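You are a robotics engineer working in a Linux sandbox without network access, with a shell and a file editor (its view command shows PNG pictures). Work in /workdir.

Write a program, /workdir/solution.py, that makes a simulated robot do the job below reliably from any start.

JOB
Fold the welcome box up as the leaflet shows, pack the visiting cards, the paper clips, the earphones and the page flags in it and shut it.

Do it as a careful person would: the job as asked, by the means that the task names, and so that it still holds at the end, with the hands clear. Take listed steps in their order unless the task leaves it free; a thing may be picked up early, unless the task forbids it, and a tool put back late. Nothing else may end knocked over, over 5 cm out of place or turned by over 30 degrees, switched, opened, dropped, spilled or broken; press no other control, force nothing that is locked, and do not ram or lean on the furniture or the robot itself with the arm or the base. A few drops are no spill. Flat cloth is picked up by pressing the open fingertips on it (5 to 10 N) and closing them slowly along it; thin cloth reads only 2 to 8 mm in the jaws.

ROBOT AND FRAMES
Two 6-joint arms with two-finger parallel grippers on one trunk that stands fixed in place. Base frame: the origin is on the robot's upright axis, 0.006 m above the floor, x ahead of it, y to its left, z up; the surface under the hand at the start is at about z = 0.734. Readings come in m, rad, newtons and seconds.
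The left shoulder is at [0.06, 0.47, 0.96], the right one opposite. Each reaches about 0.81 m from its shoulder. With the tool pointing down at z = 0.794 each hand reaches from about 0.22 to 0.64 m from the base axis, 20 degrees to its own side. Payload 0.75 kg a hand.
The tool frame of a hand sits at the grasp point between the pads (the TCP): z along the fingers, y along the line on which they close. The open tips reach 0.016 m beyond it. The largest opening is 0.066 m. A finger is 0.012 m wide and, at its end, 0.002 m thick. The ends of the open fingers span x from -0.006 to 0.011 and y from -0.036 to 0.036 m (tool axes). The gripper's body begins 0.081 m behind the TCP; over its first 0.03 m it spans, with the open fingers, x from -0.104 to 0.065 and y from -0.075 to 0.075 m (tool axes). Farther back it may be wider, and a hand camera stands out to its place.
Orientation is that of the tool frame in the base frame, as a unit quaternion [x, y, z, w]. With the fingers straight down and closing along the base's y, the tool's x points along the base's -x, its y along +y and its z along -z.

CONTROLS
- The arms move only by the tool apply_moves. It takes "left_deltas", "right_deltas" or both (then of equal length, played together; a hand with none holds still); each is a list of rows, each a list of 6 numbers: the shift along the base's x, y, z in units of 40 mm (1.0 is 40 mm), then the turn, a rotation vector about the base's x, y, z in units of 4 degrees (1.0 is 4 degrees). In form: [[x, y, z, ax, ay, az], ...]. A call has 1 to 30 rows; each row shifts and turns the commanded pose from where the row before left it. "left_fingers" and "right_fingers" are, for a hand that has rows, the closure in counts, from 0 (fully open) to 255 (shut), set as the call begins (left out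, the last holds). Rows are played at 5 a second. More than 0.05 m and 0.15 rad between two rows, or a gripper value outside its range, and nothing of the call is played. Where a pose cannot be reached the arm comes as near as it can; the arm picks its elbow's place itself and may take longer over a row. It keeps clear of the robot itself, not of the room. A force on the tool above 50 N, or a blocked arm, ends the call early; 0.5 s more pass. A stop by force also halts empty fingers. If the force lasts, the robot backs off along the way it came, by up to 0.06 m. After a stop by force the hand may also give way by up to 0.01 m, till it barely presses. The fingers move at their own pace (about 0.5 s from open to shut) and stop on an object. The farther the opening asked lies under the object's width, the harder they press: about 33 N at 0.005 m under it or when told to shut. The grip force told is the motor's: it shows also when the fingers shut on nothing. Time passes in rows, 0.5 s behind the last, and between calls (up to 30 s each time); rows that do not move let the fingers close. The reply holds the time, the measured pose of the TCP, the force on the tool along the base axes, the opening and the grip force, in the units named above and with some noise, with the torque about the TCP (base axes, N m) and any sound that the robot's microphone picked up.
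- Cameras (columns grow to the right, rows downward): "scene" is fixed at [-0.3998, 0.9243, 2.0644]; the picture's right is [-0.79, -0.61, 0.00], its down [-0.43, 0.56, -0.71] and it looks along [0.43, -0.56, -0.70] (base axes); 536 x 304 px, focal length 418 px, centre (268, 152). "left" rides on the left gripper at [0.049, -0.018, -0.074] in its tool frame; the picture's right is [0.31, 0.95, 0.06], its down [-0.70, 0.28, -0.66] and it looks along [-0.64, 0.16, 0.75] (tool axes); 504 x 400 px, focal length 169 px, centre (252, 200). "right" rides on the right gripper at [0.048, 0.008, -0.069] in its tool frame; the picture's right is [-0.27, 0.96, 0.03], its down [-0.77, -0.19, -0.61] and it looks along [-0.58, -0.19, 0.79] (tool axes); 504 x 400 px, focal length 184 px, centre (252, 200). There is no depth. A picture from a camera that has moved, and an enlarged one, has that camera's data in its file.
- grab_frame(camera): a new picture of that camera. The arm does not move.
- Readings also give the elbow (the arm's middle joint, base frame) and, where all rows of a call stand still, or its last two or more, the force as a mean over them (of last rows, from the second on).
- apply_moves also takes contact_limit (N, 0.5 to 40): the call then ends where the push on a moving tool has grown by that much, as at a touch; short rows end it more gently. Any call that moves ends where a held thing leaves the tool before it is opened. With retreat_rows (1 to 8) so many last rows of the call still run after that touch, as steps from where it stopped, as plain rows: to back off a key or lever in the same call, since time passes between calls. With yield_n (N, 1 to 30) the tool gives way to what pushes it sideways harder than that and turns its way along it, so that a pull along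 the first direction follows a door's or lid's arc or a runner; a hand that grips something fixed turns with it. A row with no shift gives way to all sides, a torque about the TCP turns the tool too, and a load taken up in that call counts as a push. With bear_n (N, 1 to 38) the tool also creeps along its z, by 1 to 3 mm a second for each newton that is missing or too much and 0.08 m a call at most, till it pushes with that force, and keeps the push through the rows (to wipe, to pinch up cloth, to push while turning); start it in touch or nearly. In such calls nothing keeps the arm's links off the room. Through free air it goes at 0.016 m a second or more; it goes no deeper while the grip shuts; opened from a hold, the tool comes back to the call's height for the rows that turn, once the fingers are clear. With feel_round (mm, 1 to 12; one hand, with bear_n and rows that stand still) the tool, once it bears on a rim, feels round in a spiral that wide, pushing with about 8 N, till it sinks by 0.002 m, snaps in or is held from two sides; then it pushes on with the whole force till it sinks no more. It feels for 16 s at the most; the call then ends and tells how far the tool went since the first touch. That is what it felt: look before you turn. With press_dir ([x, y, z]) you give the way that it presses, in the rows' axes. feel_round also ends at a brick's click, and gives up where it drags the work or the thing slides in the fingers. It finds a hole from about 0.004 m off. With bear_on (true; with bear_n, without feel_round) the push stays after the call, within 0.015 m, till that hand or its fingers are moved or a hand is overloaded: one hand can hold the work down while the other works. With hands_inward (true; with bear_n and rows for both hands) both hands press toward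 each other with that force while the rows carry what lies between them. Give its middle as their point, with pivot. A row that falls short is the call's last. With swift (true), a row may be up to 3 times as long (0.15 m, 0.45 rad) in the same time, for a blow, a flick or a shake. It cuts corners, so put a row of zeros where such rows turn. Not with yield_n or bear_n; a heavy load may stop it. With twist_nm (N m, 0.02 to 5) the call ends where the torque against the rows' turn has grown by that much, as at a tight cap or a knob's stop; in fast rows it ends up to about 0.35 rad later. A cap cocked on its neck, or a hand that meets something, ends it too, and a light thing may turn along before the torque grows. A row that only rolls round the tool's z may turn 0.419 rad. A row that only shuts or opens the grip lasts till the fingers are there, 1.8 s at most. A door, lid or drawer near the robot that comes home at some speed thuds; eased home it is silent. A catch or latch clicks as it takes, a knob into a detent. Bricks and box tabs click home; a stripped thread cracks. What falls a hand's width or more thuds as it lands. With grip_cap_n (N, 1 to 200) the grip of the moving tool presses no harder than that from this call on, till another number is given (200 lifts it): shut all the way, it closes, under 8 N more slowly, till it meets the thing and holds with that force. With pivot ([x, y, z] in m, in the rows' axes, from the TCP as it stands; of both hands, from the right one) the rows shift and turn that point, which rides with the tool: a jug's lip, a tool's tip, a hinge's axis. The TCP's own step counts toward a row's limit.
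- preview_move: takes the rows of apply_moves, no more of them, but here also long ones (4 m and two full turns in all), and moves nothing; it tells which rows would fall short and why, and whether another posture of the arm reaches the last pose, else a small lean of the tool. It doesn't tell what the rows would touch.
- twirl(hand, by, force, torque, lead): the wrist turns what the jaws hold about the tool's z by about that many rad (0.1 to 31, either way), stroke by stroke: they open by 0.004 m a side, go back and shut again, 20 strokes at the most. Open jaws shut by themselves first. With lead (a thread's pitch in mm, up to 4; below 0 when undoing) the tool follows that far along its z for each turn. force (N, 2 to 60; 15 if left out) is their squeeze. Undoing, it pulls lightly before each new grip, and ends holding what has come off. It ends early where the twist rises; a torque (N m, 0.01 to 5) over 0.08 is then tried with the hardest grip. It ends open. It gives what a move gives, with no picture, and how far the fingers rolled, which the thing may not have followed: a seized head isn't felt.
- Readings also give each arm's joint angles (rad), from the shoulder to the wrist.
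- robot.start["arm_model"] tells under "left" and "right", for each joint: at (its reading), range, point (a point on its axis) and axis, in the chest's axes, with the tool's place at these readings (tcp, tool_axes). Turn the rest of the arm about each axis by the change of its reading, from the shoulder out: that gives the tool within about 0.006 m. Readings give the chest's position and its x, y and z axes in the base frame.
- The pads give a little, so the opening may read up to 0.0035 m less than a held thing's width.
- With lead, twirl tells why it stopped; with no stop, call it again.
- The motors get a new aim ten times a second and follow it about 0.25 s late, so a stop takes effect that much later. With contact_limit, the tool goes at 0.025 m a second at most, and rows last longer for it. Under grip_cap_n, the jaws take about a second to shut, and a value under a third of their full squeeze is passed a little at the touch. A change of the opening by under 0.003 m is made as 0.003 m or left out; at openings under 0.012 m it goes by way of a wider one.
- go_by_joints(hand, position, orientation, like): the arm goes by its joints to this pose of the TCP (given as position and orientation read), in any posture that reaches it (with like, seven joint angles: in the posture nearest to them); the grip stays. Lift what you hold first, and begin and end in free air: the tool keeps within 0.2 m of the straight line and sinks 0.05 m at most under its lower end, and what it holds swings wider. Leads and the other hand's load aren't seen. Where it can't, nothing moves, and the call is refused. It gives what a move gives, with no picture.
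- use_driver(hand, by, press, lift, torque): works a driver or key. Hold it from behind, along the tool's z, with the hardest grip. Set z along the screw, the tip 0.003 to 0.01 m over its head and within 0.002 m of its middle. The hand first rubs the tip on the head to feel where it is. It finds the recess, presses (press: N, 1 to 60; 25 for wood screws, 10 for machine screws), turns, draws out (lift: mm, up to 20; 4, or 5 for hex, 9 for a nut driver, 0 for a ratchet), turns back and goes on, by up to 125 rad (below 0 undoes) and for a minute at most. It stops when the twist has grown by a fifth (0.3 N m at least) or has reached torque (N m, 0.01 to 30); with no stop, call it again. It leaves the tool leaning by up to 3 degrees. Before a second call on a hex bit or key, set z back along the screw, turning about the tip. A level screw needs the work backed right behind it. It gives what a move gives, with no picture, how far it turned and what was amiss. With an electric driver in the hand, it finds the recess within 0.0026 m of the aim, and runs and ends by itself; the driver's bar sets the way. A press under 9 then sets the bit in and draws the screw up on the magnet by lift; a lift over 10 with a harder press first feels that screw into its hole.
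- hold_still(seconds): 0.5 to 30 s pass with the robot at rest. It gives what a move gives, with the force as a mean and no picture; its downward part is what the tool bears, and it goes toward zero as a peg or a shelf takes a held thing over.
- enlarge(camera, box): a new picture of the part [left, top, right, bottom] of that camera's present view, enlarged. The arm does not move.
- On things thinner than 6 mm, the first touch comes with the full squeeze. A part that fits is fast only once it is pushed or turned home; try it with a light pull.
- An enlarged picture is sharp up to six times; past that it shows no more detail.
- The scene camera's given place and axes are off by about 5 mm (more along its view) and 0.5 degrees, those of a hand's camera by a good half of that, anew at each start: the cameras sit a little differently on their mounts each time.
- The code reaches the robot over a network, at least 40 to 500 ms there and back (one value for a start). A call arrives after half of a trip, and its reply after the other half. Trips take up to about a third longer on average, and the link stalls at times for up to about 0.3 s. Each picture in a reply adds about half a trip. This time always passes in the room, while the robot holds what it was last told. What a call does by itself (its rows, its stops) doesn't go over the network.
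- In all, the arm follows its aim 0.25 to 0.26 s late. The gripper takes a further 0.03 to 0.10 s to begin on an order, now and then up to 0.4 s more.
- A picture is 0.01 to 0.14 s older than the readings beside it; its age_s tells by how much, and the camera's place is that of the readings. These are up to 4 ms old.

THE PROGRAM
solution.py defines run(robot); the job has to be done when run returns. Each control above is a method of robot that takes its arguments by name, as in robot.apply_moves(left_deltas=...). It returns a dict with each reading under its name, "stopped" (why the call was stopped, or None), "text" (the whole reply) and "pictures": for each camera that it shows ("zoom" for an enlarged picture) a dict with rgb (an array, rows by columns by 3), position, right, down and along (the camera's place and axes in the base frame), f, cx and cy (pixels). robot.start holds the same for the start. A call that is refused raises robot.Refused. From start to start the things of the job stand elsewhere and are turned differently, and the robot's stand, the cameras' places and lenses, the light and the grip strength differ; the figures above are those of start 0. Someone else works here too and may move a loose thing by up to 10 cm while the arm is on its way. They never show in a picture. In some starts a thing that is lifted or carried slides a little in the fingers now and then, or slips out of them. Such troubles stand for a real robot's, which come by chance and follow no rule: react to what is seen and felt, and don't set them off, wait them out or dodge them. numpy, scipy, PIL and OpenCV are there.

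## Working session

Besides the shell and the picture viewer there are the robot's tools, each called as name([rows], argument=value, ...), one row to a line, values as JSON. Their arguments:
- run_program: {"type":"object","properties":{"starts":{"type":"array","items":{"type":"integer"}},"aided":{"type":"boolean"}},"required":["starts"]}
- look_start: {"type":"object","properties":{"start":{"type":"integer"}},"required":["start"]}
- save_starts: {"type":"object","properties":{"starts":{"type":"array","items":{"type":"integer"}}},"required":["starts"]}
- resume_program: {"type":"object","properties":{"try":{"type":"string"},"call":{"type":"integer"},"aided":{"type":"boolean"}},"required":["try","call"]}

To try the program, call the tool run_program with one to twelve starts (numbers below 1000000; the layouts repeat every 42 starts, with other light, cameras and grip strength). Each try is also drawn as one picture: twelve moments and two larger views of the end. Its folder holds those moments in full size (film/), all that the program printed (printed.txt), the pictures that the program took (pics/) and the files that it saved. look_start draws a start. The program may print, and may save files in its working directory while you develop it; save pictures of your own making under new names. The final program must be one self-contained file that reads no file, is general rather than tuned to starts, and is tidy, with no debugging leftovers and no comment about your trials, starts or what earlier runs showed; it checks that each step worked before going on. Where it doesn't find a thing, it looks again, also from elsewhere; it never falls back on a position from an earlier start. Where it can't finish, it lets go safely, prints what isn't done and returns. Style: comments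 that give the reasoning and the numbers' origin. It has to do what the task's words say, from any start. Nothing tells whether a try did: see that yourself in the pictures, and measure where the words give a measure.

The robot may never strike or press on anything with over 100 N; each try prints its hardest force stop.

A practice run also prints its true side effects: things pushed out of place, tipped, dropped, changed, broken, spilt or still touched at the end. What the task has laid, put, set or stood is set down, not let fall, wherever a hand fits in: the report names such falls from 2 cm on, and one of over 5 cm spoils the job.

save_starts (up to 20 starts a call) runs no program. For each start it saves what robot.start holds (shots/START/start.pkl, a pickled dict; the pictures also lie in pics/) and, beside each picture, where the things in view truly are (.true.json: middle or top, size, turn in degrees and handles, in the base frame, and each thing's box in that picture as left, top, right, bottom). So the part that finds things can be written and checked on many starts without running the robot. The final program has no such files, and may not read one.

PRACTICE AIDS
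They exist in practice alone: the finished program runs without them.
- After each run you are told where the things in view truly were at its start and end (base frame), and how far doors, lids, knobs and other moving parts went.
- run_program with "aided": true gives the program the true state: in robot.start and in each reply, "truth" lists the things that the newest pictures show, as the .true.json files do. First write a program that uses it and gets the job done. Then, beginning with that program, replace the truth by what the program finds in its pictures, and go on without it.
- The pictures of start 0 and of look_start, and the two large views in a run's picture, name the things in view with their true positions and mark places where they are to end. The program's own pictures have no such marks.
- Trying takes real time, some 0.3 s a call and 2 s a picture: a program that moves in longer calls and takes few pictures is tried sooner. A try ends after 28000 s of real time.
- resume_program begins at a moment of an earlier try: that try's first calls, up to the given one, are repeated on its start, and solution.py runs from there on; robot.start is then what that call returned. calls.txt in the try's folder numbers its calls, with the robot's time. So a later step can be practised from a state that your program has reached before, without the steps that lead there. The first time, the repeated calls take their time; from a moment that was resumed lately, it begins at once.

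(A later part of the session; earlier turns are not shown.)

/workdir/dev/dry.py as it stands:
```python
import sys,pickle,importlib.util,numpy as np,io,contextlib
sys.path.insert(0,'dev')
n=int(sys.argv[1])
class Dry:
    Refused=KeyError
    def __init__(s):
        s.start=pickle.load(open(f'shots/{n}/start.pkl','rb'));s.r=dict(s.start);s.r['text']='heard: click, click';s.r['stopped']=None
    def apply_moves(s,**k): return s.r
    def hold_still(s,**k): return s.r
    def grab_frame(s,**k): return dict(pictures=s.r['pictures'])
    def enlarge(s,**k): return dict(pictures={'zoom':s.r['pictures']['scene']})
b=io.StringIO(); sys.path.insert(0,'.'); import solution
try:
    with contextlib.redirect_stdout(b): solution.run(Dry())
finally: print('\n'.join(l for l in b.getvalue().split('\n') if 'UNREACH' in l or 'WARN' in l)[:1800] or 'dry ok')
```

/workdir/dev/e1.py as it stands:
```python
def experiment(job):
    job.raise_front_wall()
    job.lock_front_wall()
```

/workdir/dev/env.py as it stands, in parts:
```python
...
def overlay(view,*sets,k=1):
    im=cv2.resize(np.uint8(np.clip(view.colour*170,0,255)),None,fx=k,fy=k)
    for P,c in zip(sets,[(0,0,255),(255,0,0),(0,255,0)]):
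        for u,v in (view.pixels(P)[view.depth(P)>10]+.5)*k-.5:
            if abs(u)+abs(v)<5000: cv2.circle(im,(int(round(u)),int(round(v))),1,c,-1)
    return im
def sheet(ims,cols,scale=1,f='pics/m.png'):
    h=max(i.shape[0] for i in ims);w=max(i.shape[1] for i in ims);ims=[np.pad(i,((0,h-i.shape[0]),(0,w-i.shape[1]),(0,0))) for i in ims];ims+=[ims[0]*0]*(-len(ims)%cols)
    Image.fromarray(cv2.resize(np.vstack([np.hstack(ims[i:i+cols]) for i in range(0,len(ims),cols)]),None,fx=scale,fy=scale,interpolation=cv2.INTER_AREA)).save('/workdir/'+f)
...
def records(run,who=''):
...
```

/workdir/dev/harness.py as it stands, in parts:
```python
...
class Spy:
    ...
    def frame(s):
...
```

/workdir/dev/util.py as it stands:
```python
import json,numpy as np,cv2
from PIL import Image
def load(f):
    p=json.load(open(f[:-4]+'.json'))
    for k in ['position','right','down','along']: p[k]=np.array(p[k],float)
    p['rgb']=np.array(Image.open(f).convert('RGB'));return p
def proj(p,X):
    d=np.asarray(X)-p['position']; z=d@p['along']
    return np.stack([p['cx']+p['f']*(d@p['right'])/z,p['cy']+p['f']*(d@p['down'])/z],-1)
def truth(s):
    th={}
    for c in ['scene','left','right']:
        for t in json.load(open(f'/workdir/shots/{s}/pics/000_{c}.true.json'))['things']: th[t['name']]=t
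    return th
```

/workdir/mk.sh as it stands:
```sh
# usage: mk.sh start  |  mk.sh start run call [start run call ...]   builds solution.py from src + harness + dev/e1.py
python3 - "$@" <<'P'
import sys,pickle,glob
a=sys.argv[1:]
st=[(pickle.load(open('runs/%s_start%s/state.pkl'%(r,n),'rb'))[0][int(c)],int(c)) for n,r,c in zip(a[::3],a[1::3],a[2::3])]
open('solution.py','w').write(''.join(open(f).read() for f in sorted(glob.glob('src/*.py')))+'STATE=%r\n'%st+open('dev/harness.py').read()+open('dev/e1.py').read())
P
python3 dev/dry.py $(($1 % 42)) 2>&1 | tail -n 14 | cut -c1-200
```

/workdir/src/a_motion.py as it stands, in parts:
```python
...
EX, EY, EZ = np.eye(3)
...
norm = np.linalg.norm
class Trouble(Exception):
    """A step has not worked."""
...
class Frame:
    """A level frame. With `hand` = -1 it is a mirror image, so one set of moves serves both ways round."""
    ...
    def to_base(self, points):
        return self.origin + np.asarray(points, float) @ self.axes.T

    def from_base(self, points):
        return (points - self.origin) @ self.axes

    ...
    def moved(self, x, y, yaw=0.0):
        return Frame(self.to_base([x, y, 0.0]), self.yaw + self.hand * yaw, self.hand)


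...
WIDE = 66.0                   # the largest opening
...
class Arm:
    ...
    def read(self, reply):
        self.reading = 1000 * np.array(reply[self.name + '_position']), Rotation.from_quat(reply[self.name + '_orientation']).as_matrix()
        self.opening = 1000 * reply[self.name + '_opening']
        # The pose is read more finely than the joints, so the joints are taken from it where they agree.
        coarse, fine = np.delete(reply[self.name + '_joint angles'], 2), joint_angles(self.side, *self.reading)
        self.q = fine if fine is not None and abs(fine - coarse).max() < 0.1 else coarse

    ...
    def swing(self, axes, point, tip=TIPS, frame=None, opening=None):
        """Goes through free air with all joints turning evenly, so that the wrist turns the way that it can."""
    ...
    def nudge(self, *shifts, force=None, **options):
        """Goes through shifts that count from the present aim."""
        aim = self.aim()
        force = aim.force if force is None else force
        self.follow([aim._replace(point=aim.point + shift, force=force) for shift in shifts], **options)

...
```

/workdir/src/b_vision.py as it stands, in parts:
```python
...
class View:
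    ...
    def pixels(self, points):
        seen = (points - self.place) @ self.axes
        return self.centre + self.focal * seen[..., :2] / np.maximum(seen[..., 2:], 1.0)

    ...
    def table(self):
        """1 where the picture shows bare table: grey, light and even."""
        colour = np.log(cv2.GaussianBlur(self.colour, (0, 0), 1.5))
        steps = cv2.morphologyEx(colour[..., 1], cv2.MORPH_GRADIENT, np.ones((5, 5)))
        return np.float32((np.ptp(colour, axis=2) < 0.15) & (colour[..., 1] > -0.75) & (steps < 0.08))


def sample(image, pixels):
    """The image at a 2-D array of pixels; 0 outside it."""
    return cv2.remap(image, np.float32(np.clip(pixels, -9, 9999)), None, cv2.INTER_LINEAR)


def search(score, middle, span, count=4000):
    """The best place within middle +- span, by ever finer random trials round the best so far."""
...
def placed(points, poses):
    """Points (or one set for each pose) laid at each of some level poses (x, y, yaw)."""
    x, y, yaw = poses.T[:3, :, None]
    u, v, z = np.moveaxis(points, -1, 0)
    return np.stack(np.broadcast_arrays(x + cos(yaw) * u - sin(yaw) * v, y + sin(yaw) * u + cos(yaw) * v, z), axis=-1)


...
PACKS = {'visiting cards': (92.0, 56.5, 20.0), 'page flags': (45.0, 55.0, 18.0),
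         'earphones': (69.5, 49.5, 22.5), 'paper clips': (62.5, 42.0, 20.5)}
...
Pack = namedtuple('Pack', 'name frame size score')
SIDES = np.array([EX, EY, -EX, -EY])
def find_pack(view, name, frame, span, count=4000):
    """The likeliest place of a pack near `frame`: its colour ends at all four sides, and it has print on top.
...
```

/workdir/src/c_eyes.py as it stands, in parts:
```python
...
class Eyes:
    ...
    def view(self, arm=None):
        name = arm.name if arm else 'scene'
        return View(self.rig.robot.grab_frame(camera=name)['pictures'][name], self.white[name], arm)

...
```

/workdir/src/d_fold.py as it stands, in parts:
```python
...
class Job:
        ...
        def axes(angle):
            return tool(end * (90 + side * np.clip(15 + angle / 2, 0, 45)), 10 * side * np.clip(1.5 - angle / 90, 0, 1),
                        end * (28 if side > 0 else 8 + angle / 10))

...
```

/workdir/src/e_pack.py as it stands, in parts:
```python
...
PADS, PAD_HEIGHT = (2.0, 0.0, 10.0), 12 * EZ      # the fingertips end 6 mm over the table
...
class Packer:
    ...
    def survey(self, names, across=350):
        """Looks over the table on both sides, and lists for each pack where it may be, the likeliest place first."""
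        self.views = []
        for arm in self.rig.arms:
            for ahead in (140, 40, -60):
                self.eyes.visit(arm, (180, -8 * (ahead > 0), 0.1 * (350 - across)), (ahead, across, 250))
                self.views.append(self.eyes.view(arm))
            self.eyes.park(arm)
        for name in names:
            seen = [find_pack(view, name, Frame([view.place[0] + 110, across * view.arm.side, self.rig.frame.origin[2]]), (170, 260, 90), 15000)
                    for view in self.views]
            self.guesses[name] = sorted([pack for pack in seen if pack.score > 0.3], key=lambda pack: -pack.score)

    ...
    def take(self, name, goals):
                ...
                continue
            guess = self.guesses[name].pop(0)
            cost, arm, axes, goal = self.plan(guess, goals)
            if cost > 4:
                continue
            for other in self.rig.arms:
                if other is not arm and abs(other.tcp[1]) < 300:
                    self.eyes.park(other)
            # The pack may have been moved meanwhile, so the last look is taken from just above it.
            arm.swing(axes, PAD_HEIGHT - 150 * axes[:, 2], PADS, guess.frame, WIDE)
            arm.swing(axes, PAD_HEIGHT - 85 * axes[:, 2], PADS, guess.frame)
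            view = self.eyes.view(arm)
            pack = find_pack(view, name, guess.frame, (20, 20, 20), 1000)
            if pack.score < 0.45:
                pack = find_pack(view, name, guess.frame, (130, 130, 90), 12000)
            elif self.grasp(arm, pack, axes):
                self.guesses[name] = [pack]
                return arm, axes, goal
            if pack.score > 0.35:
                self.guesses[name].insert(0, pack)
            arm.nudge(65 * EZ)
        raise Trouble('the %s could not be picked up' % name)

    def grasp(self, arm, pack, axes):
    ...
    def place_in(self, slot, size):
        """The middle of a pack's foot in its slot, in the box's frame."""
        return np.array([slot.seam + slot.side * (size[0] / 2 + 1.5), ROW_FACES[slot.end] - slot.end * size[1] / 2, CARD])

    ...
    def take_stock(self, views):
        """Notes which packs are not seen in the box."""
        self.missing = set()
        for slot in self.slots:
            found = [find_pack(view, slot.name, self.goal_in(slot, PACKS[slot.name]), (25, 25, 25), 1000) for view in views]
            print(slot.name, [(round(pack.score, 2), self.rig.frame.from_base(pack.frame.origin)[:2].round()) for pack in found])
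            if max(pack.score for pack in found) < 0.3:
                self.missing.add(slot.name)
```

```bash
cd /workdir && sed -n 75,303p src/b_vision.py; cat dev/env.py dev/t5.py; grep "grab_frame" runs/064_start0/log.txt | sed -n 21,32p
```

```text
    """A camera's colour cast: the table and the walls are nearly grey, and they are the palest things in view."""
    colours = picture['rgb'].reshape(-1, 3) + 3.0
    white = np.median(colours[colours.min(1) >= np.percentile(colours.min(1), 75)], axis=0)
    return white / white[1]


class View:
    """A picture, freed of its colour cast, and the true place of its camera."""

    def __init__(self, picture, white, arm=None):
        self.colour = cv2.GaussianBlur(np.float32((picture['rgb'] + 3.0) / white), (0, 0), 0.7)
        self.colour /= np.percentile(self.colour[..., 0], 85)       # the table, or the card, comes to about 1
        self.focal, self.centre = picture['f'], np.array([picture['cx'], picture['cy']]) - 0.5
        (self.place, self.axes), self.arm = camera_pose(picture), arm
        if arm:
            axes = self.axes @ arm.mount[1].T
            self.q = joint_angles(arm.side, self.place - axes @ arm.mount[0], axes)
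            self.correct()

    def correct(self):
        (tcp, axes), mount, seat = self.arm.true_pose(self.q), self.arm.mount, self.arm.seat
        self.place, self.axes = tcp + axes @ (mount[0] + seat[:3]), axes @ spin(seat[3:]) @ mount[1]

    def depth(self, points):
        return (points - self.place) @ self.axes[:, 2]

    def pixels(self, points):
        seen = (points - self.place) @ self.axes
        return self.centre + self.focal * seen[..., :2] / np.maximum(seen[..., 2:], 1.0)

    def card(self):
        """+1 where the picture shows brown card, -1 where it shows something else, 0 where it is dark (an arm)."""
        red, green, blue = np.log(cv2.GaussianBlur(self.colour, (0, 0), 1.0)).transpose(2, 0, 1)
        # Against the table, the card has 9 to 21 % more red than green and 16 to 46 % more green than blue.
        brown = (red - blue > 0.17) & (red - green > 0.03) & (red - green < 0.4)
        return np.float32(np.where(brown, 1.0 * (red > -1.0), -1.0 * (red > -0.75)))

    def cuts(self):
        """From 0 to 1, how much each pixel looks like a cut edge of the card, with its dark and light flutes."""
        contrast = cv2.morphologyEx(np.log(self.colour[..., 2]), cv2.MORPH_GRADIENT, np.ones((3, 3)))
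        # The black arms also make sharp edges; unlike the flutes, they are dark over more than a few pixels.
        arms = cv2.dilate(cv2.erode(np.uint8(self.colour[..., 0] < 0.3), np.ones((4, 4))), np.ones((11, 11)))
        return np.float32((contrast / 0.35).clip(0, 1) * (cv2.dilate(self.card(), np.ones((5, 5))) > 0) * (arms == 0))

    def table(self):
        """1 where the picture shows bare table: grey, light and even."""
        colour = np.log(cv2.GaussianBlur(self.colour, (0, 0), 1.5))
        steps = cv2.morphologyEx(colour[..., 1], cv2.MORPH_GRADIENT, np.ones((5, 5)))
        return np.float32((np.ptp(colour, axis=2) < 0.15) & (colour[..., 1] > -0.75) & (steps < 0.08))


def sample(image, pixels):
    """The image at a 2-D array of pixels; 0 outside it."""
    return cv2.remap(image, np.float32(np.clip(pixels, -9, 9999)), None, cv2.INTER_LINEAR)


def search(score, middle, span, count=4000):
    """The best place within middle +- span, by ever finer random trials round the best so far."""
    rng, span = np.random.default_rng(0), np.array(span, float)
    trials = middle + span * rng.uniform(-1, 1, (count, len(span)))
    jitter = span / count ** (1 / np.count_nonzero(span))
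    for kept in (40, 20, 10):
        best = trials[np.argsort(-score(trials))[:kept]]
        trials = np.vstack([best, best.repeat(1000 // kept, axis=0) + jitter * rng.normal(size=(1000, len(span)))])
        trials, jitter = np.clip(trials, middle - span, middle + span), jitter / 2
    scores = score(trials)
    return trials[scores.argmax()], scores.max()


def placed(points, poses):
    """Points (or one set for each pose) laid at each of some level poses (x, y, yaw)."""
    x, y, yaw = poses.T[:3, :, None]
    u, v, z = np.moveaxis(points, -1, 0)
    return np.stack(np.broadcast_arrays(x + cos(yaw) * u - sin(yaw) * v, y + sin(yaw) * u + cos(yaw) * v, z), axis=-1)


def locate_box(views, frame, angles, span, count=4000):
    """Roughly, the frame in which the box covers most card and least else, and the net share that is card."""
    points, masks = folded(angles, FACES), [view.card() for view in views]

    def score(poses):
        laid = frame.to_base(placed(points, poses))
        return sum(sample(mask, view.pixels(laid)).mean(1) for view, mask in zip(views, masks)) / len(views)

    pose, share = search(score, ZERO, span, count)
    return frame.moved(*pose), share


def silhouette(view, rim):
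    """1 where the box should be in a picture; `rim` begins with its rim points on both faces of the card."""
    covered = np.zeros(view.colour.shape[:2], np.float32)
    for own in np.split(rim[:2], np.cumsum([len(points) for points, _ in RIMS.values()])[:-1], axis=1):
        in_front = own[view.depth(own) > 30]
        if len(in_front):
            cv2.fillConvexPoly(covered, cv2.convexHull(np.int32(np.round(view.pixels(in_front)))), 1.0)
    return covered


def card_edges(view, rim, reach):
    """Looks across the box's expected silhouette for the step from card to table.

    `rim` holds each rim point on the card's upper and lower face, a little along the edge and a little inward.
    Gives which points were found, on which face, where in the picture, and the picture's way across the edge.
    """
    upper, lower, ahead, inward = view.pixels(rim)
    along = (ahead - upper) / np.maximum(norm(ahead - upper, axis=1), 1e-9)[:, None]
    across = along[:, ::-1] * [1, -1]
    across *= np.sign(((upper - inward) * across).sum(1))[:, None]
    face = (((lower - upper) * across).sum(1) > 0).astype(int)
    expected, in_front = np.where(face[:, None], lower, upper), view.depth(rim[0]) > 30
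    free = np.flatnonzero(in_front & (sample(silhouette(view, rim), (expected + 2.5 * across)[None])[0] < 0.5))
    # Profiles in half pixels, with 3 pixels more at each end to judge the colours on both sides.
    # A dark background is an arm more often than the floor, so it is trusted only once the fit is close.
    darkest, reach = 0.33 * (reach > 4), np.clip(reach * view.focal / view.depth(rim[0, free]), 2, 40)[:, None]
    offsets = np.arange(-43, 43.1, 0.5)
    profile = sum(sample(view.colour, (expected + k * along)[free, None] + offsets[:, None] * across[free, None]) for k in (-1, 0, 1)) / 3
    brown, light = np.log((profile[..., 0] + 0.01) / (profile[..., 2] + 0.01)), ndimage.minimum_filter1d(profile[..., 0], 13)
    slope = ndimage.gaussian_filter1d(profile[..., 2] - profile[..., 0], 1.5, order=1)
    inside, outside = np.roll(brown, 6, axis=1), np.roll(brown, -6, axis=1)
    fitting = (inside - outside > 0.15) & (inside > 0.17) & (inside < 1.0) & (outside < 0.2) & (light > darkest) & (abs(offsets) <= reach)
    merit = slope * fitting * np.exp(-0.5 * (offsets / reach) ** 2)
    rows = np.flatnonzero(merit.max(1) > 0.004)
    peak, found = merit[rows].argmax(1), free[rows]
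    before, top, after = (slope[rows, peak + k] for k in (-1, 0, 1))
    offset = offsets[peak] + 0.5 * np.clip((before - after) / (2 * (before - 2 * top + after) - 1e-9), -1, 1)
    return found, face[found], expected[found] + offset[:, None] * across[found], across[found]


# The rim points as card_edges() wants them.
RIM_MARKS = {name: np.array([points + CARD / 2 * EZ, points - CARD / 2 * EZ, points + CARD / 2 * EZ + np.cross(EZ, normals),
                             points + CARD / 2 * EZ - normals]) for name, (points, normals) in RIMS.items()}
Fit = namedtuple('Fit', 'shift swing angles covariance points share')


def fit_box(views, frame, angles, spread, loose=(), reaches=(12, 8, 5, 3, 2)):
    """Fits the box's silhouette to some pictures: its shift and turn (rad) in `frame`, and the `loose` creases.

    `spread` is how far each of these may be expected to be off.
    """
    spread = np.array(spread, float)

    def bent(x):
        return {**angles, **{name: angles.get(name, 0) + more for name, more in zip(loose, x[6:])}}

    def rim(x):
        return frame.to_base(folded(bent(x), RIM_MARKS) @ spin(x[3:6]).T + x[:3])

    def misses(x):
        """How far each edge point that was found lies from the silhouette, in mm."""
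        marks = rim(x)
        return np.concatenate([((view.pixels(marks[face, found]) - seen) * across).sum(1) * view.depth(marks[0, found]) / view.focal
                               for view, (found, face, seen, across) in zip(views, edges)])

    x = np.zeros(len(spread))
    for reach in reaches:
        edges = [card_edges(view, rim(x), reach) for view in views]
        slopes = np.transpose([(misses(x + step) - misses(x)) / step.sum() for step in np.diag(spread / 1000)])
        for _ in range(3):      # Gauss-Newton steps in which far-off points count for little
            miss = misses(x)
            weighted = slopes.T / ((reach / 4) ** 2 + miss ** 2)
            covariance = np.linalg.inv(weighted @ slopes + np.diag(spread ** -2))
            x = x - covariance @ (weighted @ miss + x / spread ** 2)
    near = abs(misses(x)) < 1.5
    return Fit(x[:3], x[3:6], bent(x), covariance, near.sum(), near.sum() / max(len(near), 1))


def scan_creases(views, frame, angles, names):
    """Three distinct bends of one crease, or of two in a row, at which the cut edges of what hangs on them are seen best."""
    hanging, steps = [names[0]], np.arange(-8.0, 116.0, 2 * len(names))
    for other, panel in BLANK.items():
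        if panel.parent in hanging:
            hanging.append(other)
    free = {name: RIMS[name][0][RIMS[name][1] @ BLANK[name].out > -0.9] for name in hanging}
    trials = np.array(list(product(steps, repeat=len(names))))
    edges = np.array([folded({**angles, **dict(zip(names, trial))}, free) for trial in trials])
    scores = sum((sample(view.cuts(), view.pixels(frame.to_base(edges))) ** 2).mean(1) for view in views) * (edges[..., 2].min(1) > -2)
    for _ in range(3):
        best = trials[scores.argmax()]
        scores = scores - (abs(trials - best).max(1) < 15)
        yield dict(zip(names, best))


def card_covered(views, frame, angles):
    """How many more pixels of card than of other things the box's silhouette covers."""
    rim = frame.to_base(folded(angles, RIM_MARKS))
    return sum((view.card() * silhouette(view, rim)).sum() for view in views)


# The four packs' sizes along and across the jaws, and their heights; each is up to 9 % larger or smaller.
PACKS = {'visiting cards': (92.0, 56.5, 20.0), 'page flags': (45.0, 55.0, 18.0),
         'earphones': (69.5, 49.5, 22.5), 'paper clips': (62.5, 42.0, 20.5)}
# A pack as it is seen: `frame` lies under its middle.
Pack = namedtuple('Pack', 'name frame size score')
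SIDES = np.array([EX, EY, -EX, -EY])


def find_pack(view, name, frame, span, count=4000):
    """The likeliest place of a pack near `frame`: its colour ends at all four sides, and it has print on top.

    Blocks of the same colours lie about, but they are smaller and carry no print.
    """
    red, green, blue = np.log(view.colour).transpose(2, 0, 1)
    likeness = {'visiting cards': np.minimum(np.minimum(red, green), blue).clip(-0.6) / 0.2,
                'page flags': ((green - red) / 0.4).clip(0, 1),
                'earphones': np.minimum((0.62 - view.colour.max(2)) / 0.25, (0.4 + blue - red) / 0.2).clip(0, 1),
                'paper clips': ((red - green - 0.2) / 0.5).clip(0, 1)}[name]
    white, size = name == 'visiting cards', np.array(PACKS[name])
    line = int(np.clip(12 * view.focal / norm(frame.origin - view.place), 5, 25))       # a line of print is under 12 mm high
    marks = cv2.morphologyEx(green + blue, cv2.MORPH_BLACKHAT if white else cv2.MORPH_TOPHAT, np.ones((line, line)))
    marks = ((marks - 0.15) / 0.2 if white else (marks - 0.5) / 0.4).clip(0, 1)
    rim = np.array([side + part * np.cross(EZ, side) for side in SIDES for part in np.linspace(-0.8, 0.8, 6)]) / 2
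    top, out = np.array([(x, y, 1.0) for x in np.linspace(-0.25, 0.25, 6) for y in np.linspace(-0.25, 0.25, 6)]), SIDES.repeat(6, axis=0)

    def score(poses, margins):
        def at(image, points):
            return sample(image, view.pixels(frame.to_base(placed(points, poses))))

        sizes = size * np.pad(poses[:, None, 3:], ((0, 0), (0, 0), (0, 1)), constant_values=1)
        foot = placed(rim * sizes, poses)
        # Where the camera sees a side face, the colour ends at the foot; white sides are as grey as the table.
        facing = ((frame.from_base(view.place) - foot) * (placed(rim * sizes + out, poses) - foot)).sum(2, keepdims=True) > 0
        edge = rim * sizes + size[2] * EZ * (white | ~facing)
        steps = np.mean([(at(likeness, edge - margin * out) - at(likeness - 9, edge + margin * out) - 9).clip(0, 1) for margin in margins], axis=0)
        sides = steps.reshape(-1, 4, 6).mean(2)
        return (sides.mean(1) + sides.min(1)) / 2 * (0.4 + 6 * at(marks, top * sizes).mean(1)).clip(0, 1)

    rough, _ = search(lambda poses: score(poses, [6]), [0, 0, 0, 1, 1], (*span, 0, 0), count)
    best, merit = search(lambda poses: score(poses, [1, 2, 4]), rough, (7, 7, 12, 0.11, 0.11), 2000)
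    return Pack(name, frame.moved(*best[:3]), size * [*best[3:], 1], merit)
import sys,glob,pickle,json,time;sys.path.insert(0,'/workdir/dev')
exec(''.join(open(f).read() for f in sorted(glob.glob('/workdir/src/*.py'))))
from PIL import Image
from util import truth
np.set_printoptions(precision=1,suppress=True,linewidth=200)
def true_frame(th):
    loc={'lid':(0,207.2),'left lid wing':(-100.8,210.3),'right lid wing':(100.8,210.3),'lid flap':(0,303.6),'back wall':(0,106.1),'left back ear':(-111,105.7),'right back ear':(111,105.7),'left front ear':(-111,-107.5),'right front ear':(111,-107.5),'inner wall':(0,-161.8),'front wall':(0,-106.3),'wall top':(0,-134.2)}
    A=np.array([v for k,v in loc.items() if 'welcome box '+k in th]);B=1000*np.array([th['welcome box '+k]['centre'][:2] for k in loc if 'welcome box '+k in th])
    a=A-A.mean(0);b=B-B.mean(0);ang=np.degrees(np.arctan2((a[:,0]*b[:,1]-a[:,1]*b[:,0]).sum(),(a*b).sum()));t=th['welcome box']
    return Frame(np.r_[B.mean(0)-turn(EZ,ang)[:2,:2]@A.mean(0),1000*(t['centre'][2]+sum(t['foot_top_z']))/3-1.5],ang)
def overlay(view,*sets,k=1):
    im=cv2.resize(np.uint8(np.clip(view.colour*170,0,255)),None,fx=k,fy=k)
    for P,c in zip(sets,[(0,0,255),(255,0,0),(0,255,0)]):
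        for u,v in (view.pixels(P)[view.depth(P)>10]+.5)*k-.5:
            if abs(u)+abs(v)<5000: cv2.circle(im,(int(round(u)),int(round(v))),1,c,-1)
    return im
def sheet(ims,cols,scale=1,f='pics/m.png'):
    h=max(i.shape[0] for i in ims);w=max(i.shape[1] for i in ims);ims=[np.pad(i,((0,h-i.shape[0]),(0,w-i.shape[1]),(0,0))) for i in ims];ims+=[ims[0]*0]*(-len(ims)%cols)
    Image.fromarray(cv2.resize(np.vstack([np.hstack(ims[i:i+cols]) for i in range(0,len(ims),cols)]),None,fx=scale,fy=scale,interpolation=cv2.INTER_AREA)).save('/workdir/'+f)
import io
class _U(pickle.Unpickler):
    def persistent_load(u,n): return None if n=='spy' else globals()[n]
def thaw(b): return _U(io.BytesIO(b)).load()
def records(run,who=''):
    d=glob.glob('/workdir/runs/%s*'%run)[0];out=[]
    F=sorted(glob.glob(d+'/pics/*.png'),key=lambda f:int(f.split('/')[-1].split('_')[0]));A=pickle.load(open(d+'/state.pkl','rb'))[1];F=F[-len(A):]
    for i,r in enumerate(A):
        if who not in r['caller']: continue
        (cam,p),=r['reply']['pictures'].items();f=[F[i]]
        if not f: continue
        p['rgb']=np.array(Image.open(f[0]).convert('RGB'));r['cam']=cam;r['pic']=p;r['job']=j=thaw(r['job'])
        arm={a.name:a for a in j.rig.arms}.get(cam);r['view']=View(p,j.eyes.white.get(cam,j.eyes.white['scene']),arm);out.append(r)
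    return out
exec(open('dev/env.py').read())
NAMES={'LS':('side',-1),'RS':('side',1),'LF':('front ear',-1),'RF':('front ear',1),'LB':('back ear',-1),'RB':('back ear',1),'FW':'front wall','WT':'wall top','IW':'inner wall','BW':'back wall','LID':'lid','LW':('wing',-1),'RW':('wing',1),'FL':'flap'}
def true_angles(r):
    h=r['job'].rig.frame.hand
    return {(n if isinstance(n,str) else (n[0],n[1]*h)):v for n,v in ((NAMES[k],v) for k,v in r['ang'].items())}
if 't5' in sys.argv[0]:
    R=[r for r in records(sys.argv[1]) if str(r['n']) in sys.argv[2].split(',')]
    sheet([overlay(r['view'],*([r['job'].rig.frame.to_base(folded(true_angles(r),RIM_MARKS)[0,::2])] if len(sys.argv)>4 else [])) for r in R],int(sys.argv[3]))
42 calibrate.view grab_frame right
44 calibrate.view grab_frame right
46 calibrate.view grab_frame right
49 survey.view grab_frame left
51 survey.view grab_frame left
53 survey.view grab_frame left
56 survey.view grab_frame right
58 survey.view grab_frame right
60 survey.view grab_frame right
64 take.view grab_frame left
68 take.view grab_frame left
71 survey.view grab_frame left
```

```bash
cd /workdir && cat > dev/t8.py <<'EOF'
exec(open('dev/env.py').read())
ims=[]
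for r in records(sys.argv[1]):
    if str(r['n']) not in sys.argv[2].split(','): continue
    name=sys.argv[3]; t=r['th'][name]; v=r['view']; z=r['job'].rig.frame.origin[2]
    g=Frame([t['centre'][0]*1000,t['centre'][1]*1000,z+3*(len(sys.argv)>4)],t.get('yaw',t.get('turn',0)))
    p=find_pack(v,name,g,(20,20,20),1000); print(r['n'],round(p.score,2),p.frame.origin-g.origin,p.frame.yaw-g.yaw,p.size,np.array(t['size'])*1000)
    P=np.array([(x,y,h) for x in np.linspace(-.5,.5,9) for y in np.linspace(-.5,.5,9) for h in (0,1) if max(abs(x),abs(y))==.5])*p.size
    ims.append(overlay(v,p.frame.to_base(P[1::2])))
sheet(ims,2)
EOF
python3 dev/t8.py 064_start0 64,68 "visiting cards"
```

```text
64 0.41 [  0.5 -10.3   0. ] 0.15422162818902052 [81.9 57.3 20. ] [94. 57. 21.]
68 0.41 [  1.  -10.5   0. ] 0.4054716049645606 [81.9 57.2 20. ] [94. 57. 21.]
```

View /workdir/pics/m.png

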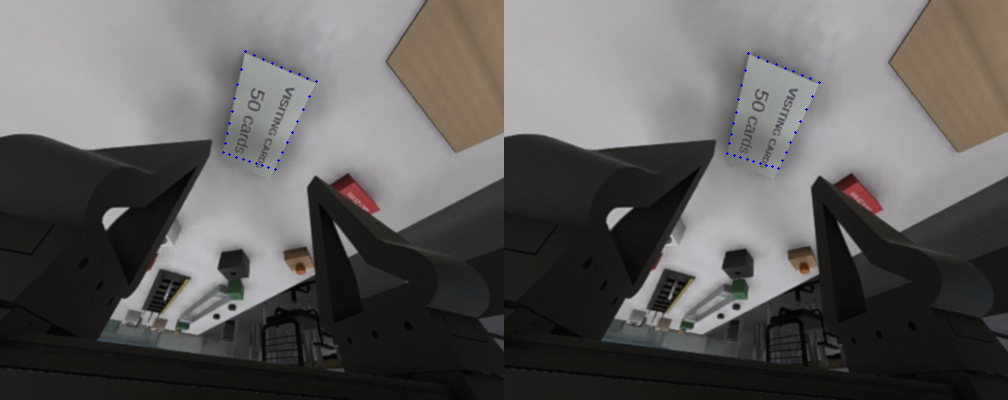

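```bash
cd /workdir && python3 - <<'EOF'
s=open('src/b_vision.py').read()
a=s.index("def find_pack(")
s=s[:a]+'''def pack_looks(view, name, distance):
    """Two images: how much each pixel is of a pack's colour, and how much it looks like the print on it."""
    red, green, blue = np.log(view.colour).transpose(2, 0, 1)
    line = np.ones([int(np.clip(12 * view.focal / distance, 5, 25))] * 2)       # a line of print is under 12 mm high
    if name == 'visiting cards':        # white is about 20 % lighter than the table
        marks = cv2.morphologyEx(green + blue, cv2.MORPH_BLACKHAT, line)
        return np.minimum(np.minimum(red, green), blue).clip(-0.8) / 0.2, ((marks - 0.15) / 0.2).clip(0, 1)
    likeness = {'page flags': (green - red) / 0.4, 'paper clips': (red - green - 0.2) / 0.5,
                'earphones': np.minimum((0.62 - view.colour.max(2)) / 0.25, (0.4 + blue - red) / 0.2)}[name]
    marks = cv2.morphologyEx(green + blue, cv2.MORPH_TOPHAT, line)
    return likeness.clip(0, 1), ((marks - 0.5) / 0.4).clip(0, 1)


def find_pack(views, name, frame, span, count=4000):
    """The likeliest place of a pack near `frame`: its colour ends at all four sides, and it has print on top.

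    Blocks of the same colours lie about, but they are smaller and carry no print.
    """
    white, size = name == 'visiting cards', np.array(PACKS[name])
    looks = [(view, *pack_looks(view, name, norm(frame.origin - view.place))) for view in views]
    rim = np.array([side + part * np.cross(EZ, side) for side in SIDES for part in np.linspace(-0.8, 0.8, 6)]) / 2
    top, out = np.array([(x, y, 1.0) for x in np.linspace(-0.25, 0.25, 6) for y in np.linspace(-0.25, 0.25, 6)]), SIDES.repeat(6, axis=0)

    def evidence(poses, margins, view, likeness, marks):
        """For each pose, the step of colour at each of the four sides, and the share of print."""
        def at(image, points):
            return sample(image, view.pixels(frame.to_base(placed(points, poses))))

        sizes = size * np.pad(poses[:, None, 3:], ((0, 0), (0, 0), (0, 1)), constant_values=1)
        foot = placed(rim * sizes, poses)
        # Where the camera sees a side face, the colour ends at the foot; white sides are as grey as the table.
        facing = ((frame.from_base(view.place) - foot) * (placed(rim * sizes + out, poses) - foot)).sum(2, keepdims=True) > 0
        edge = rim * sizes + size[2] * EZ * (white | ~facing)
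        steps = np.mean([(at(likeness + 9, edge - margin * out) - at(likeness - 9, edge + margin * out) - 18).clip(0, 1) for margin in margins], axis=0)
        return np.column_stack([steps.reshape(-1, 4, 6).mean(2), at(marks, top * sizes).mean(1)])

    def score(poses, margins):
        found = np.mean([evidence(poses, margins, *look) for look in looks], axis=0)
        return (found[:, :4].mean(1) + found[:, :4].min(1)) / 2 * (0.4 + 6 * found[:, 4]).clip(0, 1)

    rough, _ = search(lambda poses: score(poses, [6]), [0, 0, 0, 1, 1], (*span, 0, 0), count)
    best, merit = search(lambda poses: score(poses, [1, 2, 4]), rough, (7, 7, 12, 0.11, 0.11), 2000)
    return Pack(name, frame.moved(*best[:3]), size * [*best[3:], 1], merit)
'''
open('src/b_vision.py','w').write(s)
s=open('src/e_pack.py').read()
s=s.replace("find_pack(view, name, Frame(","find_pack([view], name, Frame(").replace("find_pack(view, slot.name","find_pack([view], slot.name")
a=s.index("            # The pack may have been moved meanwhile"); b=s.index("        raise Trouble('the %s could not be picked up'")
s=s[:a]+'''            # Close up it is seen more finely, but in the hand's shadow: so look from two heights.
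            views = []
            for height in (150, 90):
                arm.swing(axes, PAD_HEIGHT - height * axes[:, 2], PADS, guess.frame, WIDE)
                views.append(self.eyes.view(arm))
            pack = find_pack(views, name, guess.frame, (20, 20, 20), 1000)
            # It may have been moved even between these looks.
            latest = find_pack(views[1:], name, pack.frame, (4, 4, 4), 100)
            if latest.score > 0.3 and pack.score > max(0.35, 0.7 * latest.score):
                if self.grasp(arm, pack, axes):
                    self.guesses[name] = [pack]
                    return arm, axes, goal
            else:
                pack = max((find_pack([view], name, guess.frame, (130, 130, 90), 12000) for view in views), key=lambda pack: pack.score)
            if pack.score > 0.35:
                self.guesses[name].insert(0, pack)
            arm.nudge(60 * EZ)
'''+s[b:]
s=s.replace("size[0] / 2 + 1.5","size[0] / 2 + 2.5")
s=s.replace("            print(slot.name, [(round(pack.score, 2), self.rig.frame.from_base(pack.frame.origin)[:2].round()) for pack in found])\n","")
open('src/e_pack.py','w').write(s)
h=open('dev/harness.py').read()
h+='''_fp = find_pack
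def find_pack(views, name, frame, span, count=4000):
    p = _fp(views, name, frame, span, count); s = views[0].arm.rig.robot
    if not s.dry and span[0] < 160 and name in s.th:
        t = s.th[name]; s.f.write('%d PACK %s %d/%d %.2f err %.0f,%.0f,%.0f size %.0f,%.0f\\n' % (s.n, name[-5:], len(views), span[0], p.score, *(p.frame.origin[:2] - 1000 * np.array(t['centre'][:2])), (p.frame.yaw - t['yaw'] + 45) % 90 - 45, *(np.sort(p.size[:2]) - 1000 * np.sort(t['size'][:2]))))
    return p
'''
open('dev/harness.py','w').write(h)
EOF
sed -i 's/find_pack(v,/find_pack([v],/' dev/t8.py; python3 - <<'EOF'
import pickle
A=pickle.load(open('/workdir/runs/064_start0/state.pkl','rb'))[1]
print(A[30]['th']['visiting cards'])
EOF
python3 dev/t8.py 064_start0 49,51,64,68 "visiting cards"; echo 'def experiment(job):
    job.do()' > dev/e1.py; sh mk.sh 16
```

```text
{'name': 'visiting cards', 'centre': [0.523, 0.282, 0.744], 'size': [0.094, 0.057, 0.021], 'yaw': 97.0, 'tilt': 0, 'foot_top_z': [0.733, 0.754]}
49 0.63 [ 0.4 -4.1  0. ] 0.046094876998139966 [94.3 56.1 20. ] [94. 57. 21.]
51 0.78 [ 0.3 -4.   0. ] -0.47631499949577005 [94.  57.4 20. ] [94. 57. 21.]
64 0.4 [  0.8 -10.2   0. ] 0.11856123935764629 [81.9 57.9 20. ] [94. 57. 21.]
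68 0.31 [ 0.7 -4.3  0. ] -3.9477110039960763 [92.9 56.9 20. ] [94. 57. 21.]
WARN 96 fold_sides.fold hands 8 table 15 platform 95 [-64, 55, 32] [0, -52, 3]
```

```bash
cd /workdir && sed -i 's/if latest.score > 0.3 and/if latest.score > 0.22 and/' src/e_pack.py && sh mk.sh 16
```

```text
WARN 96 fold_sides.fold hands 8 table 15 platform 95 [-64, 55, 32] [0, -52, 3]
```

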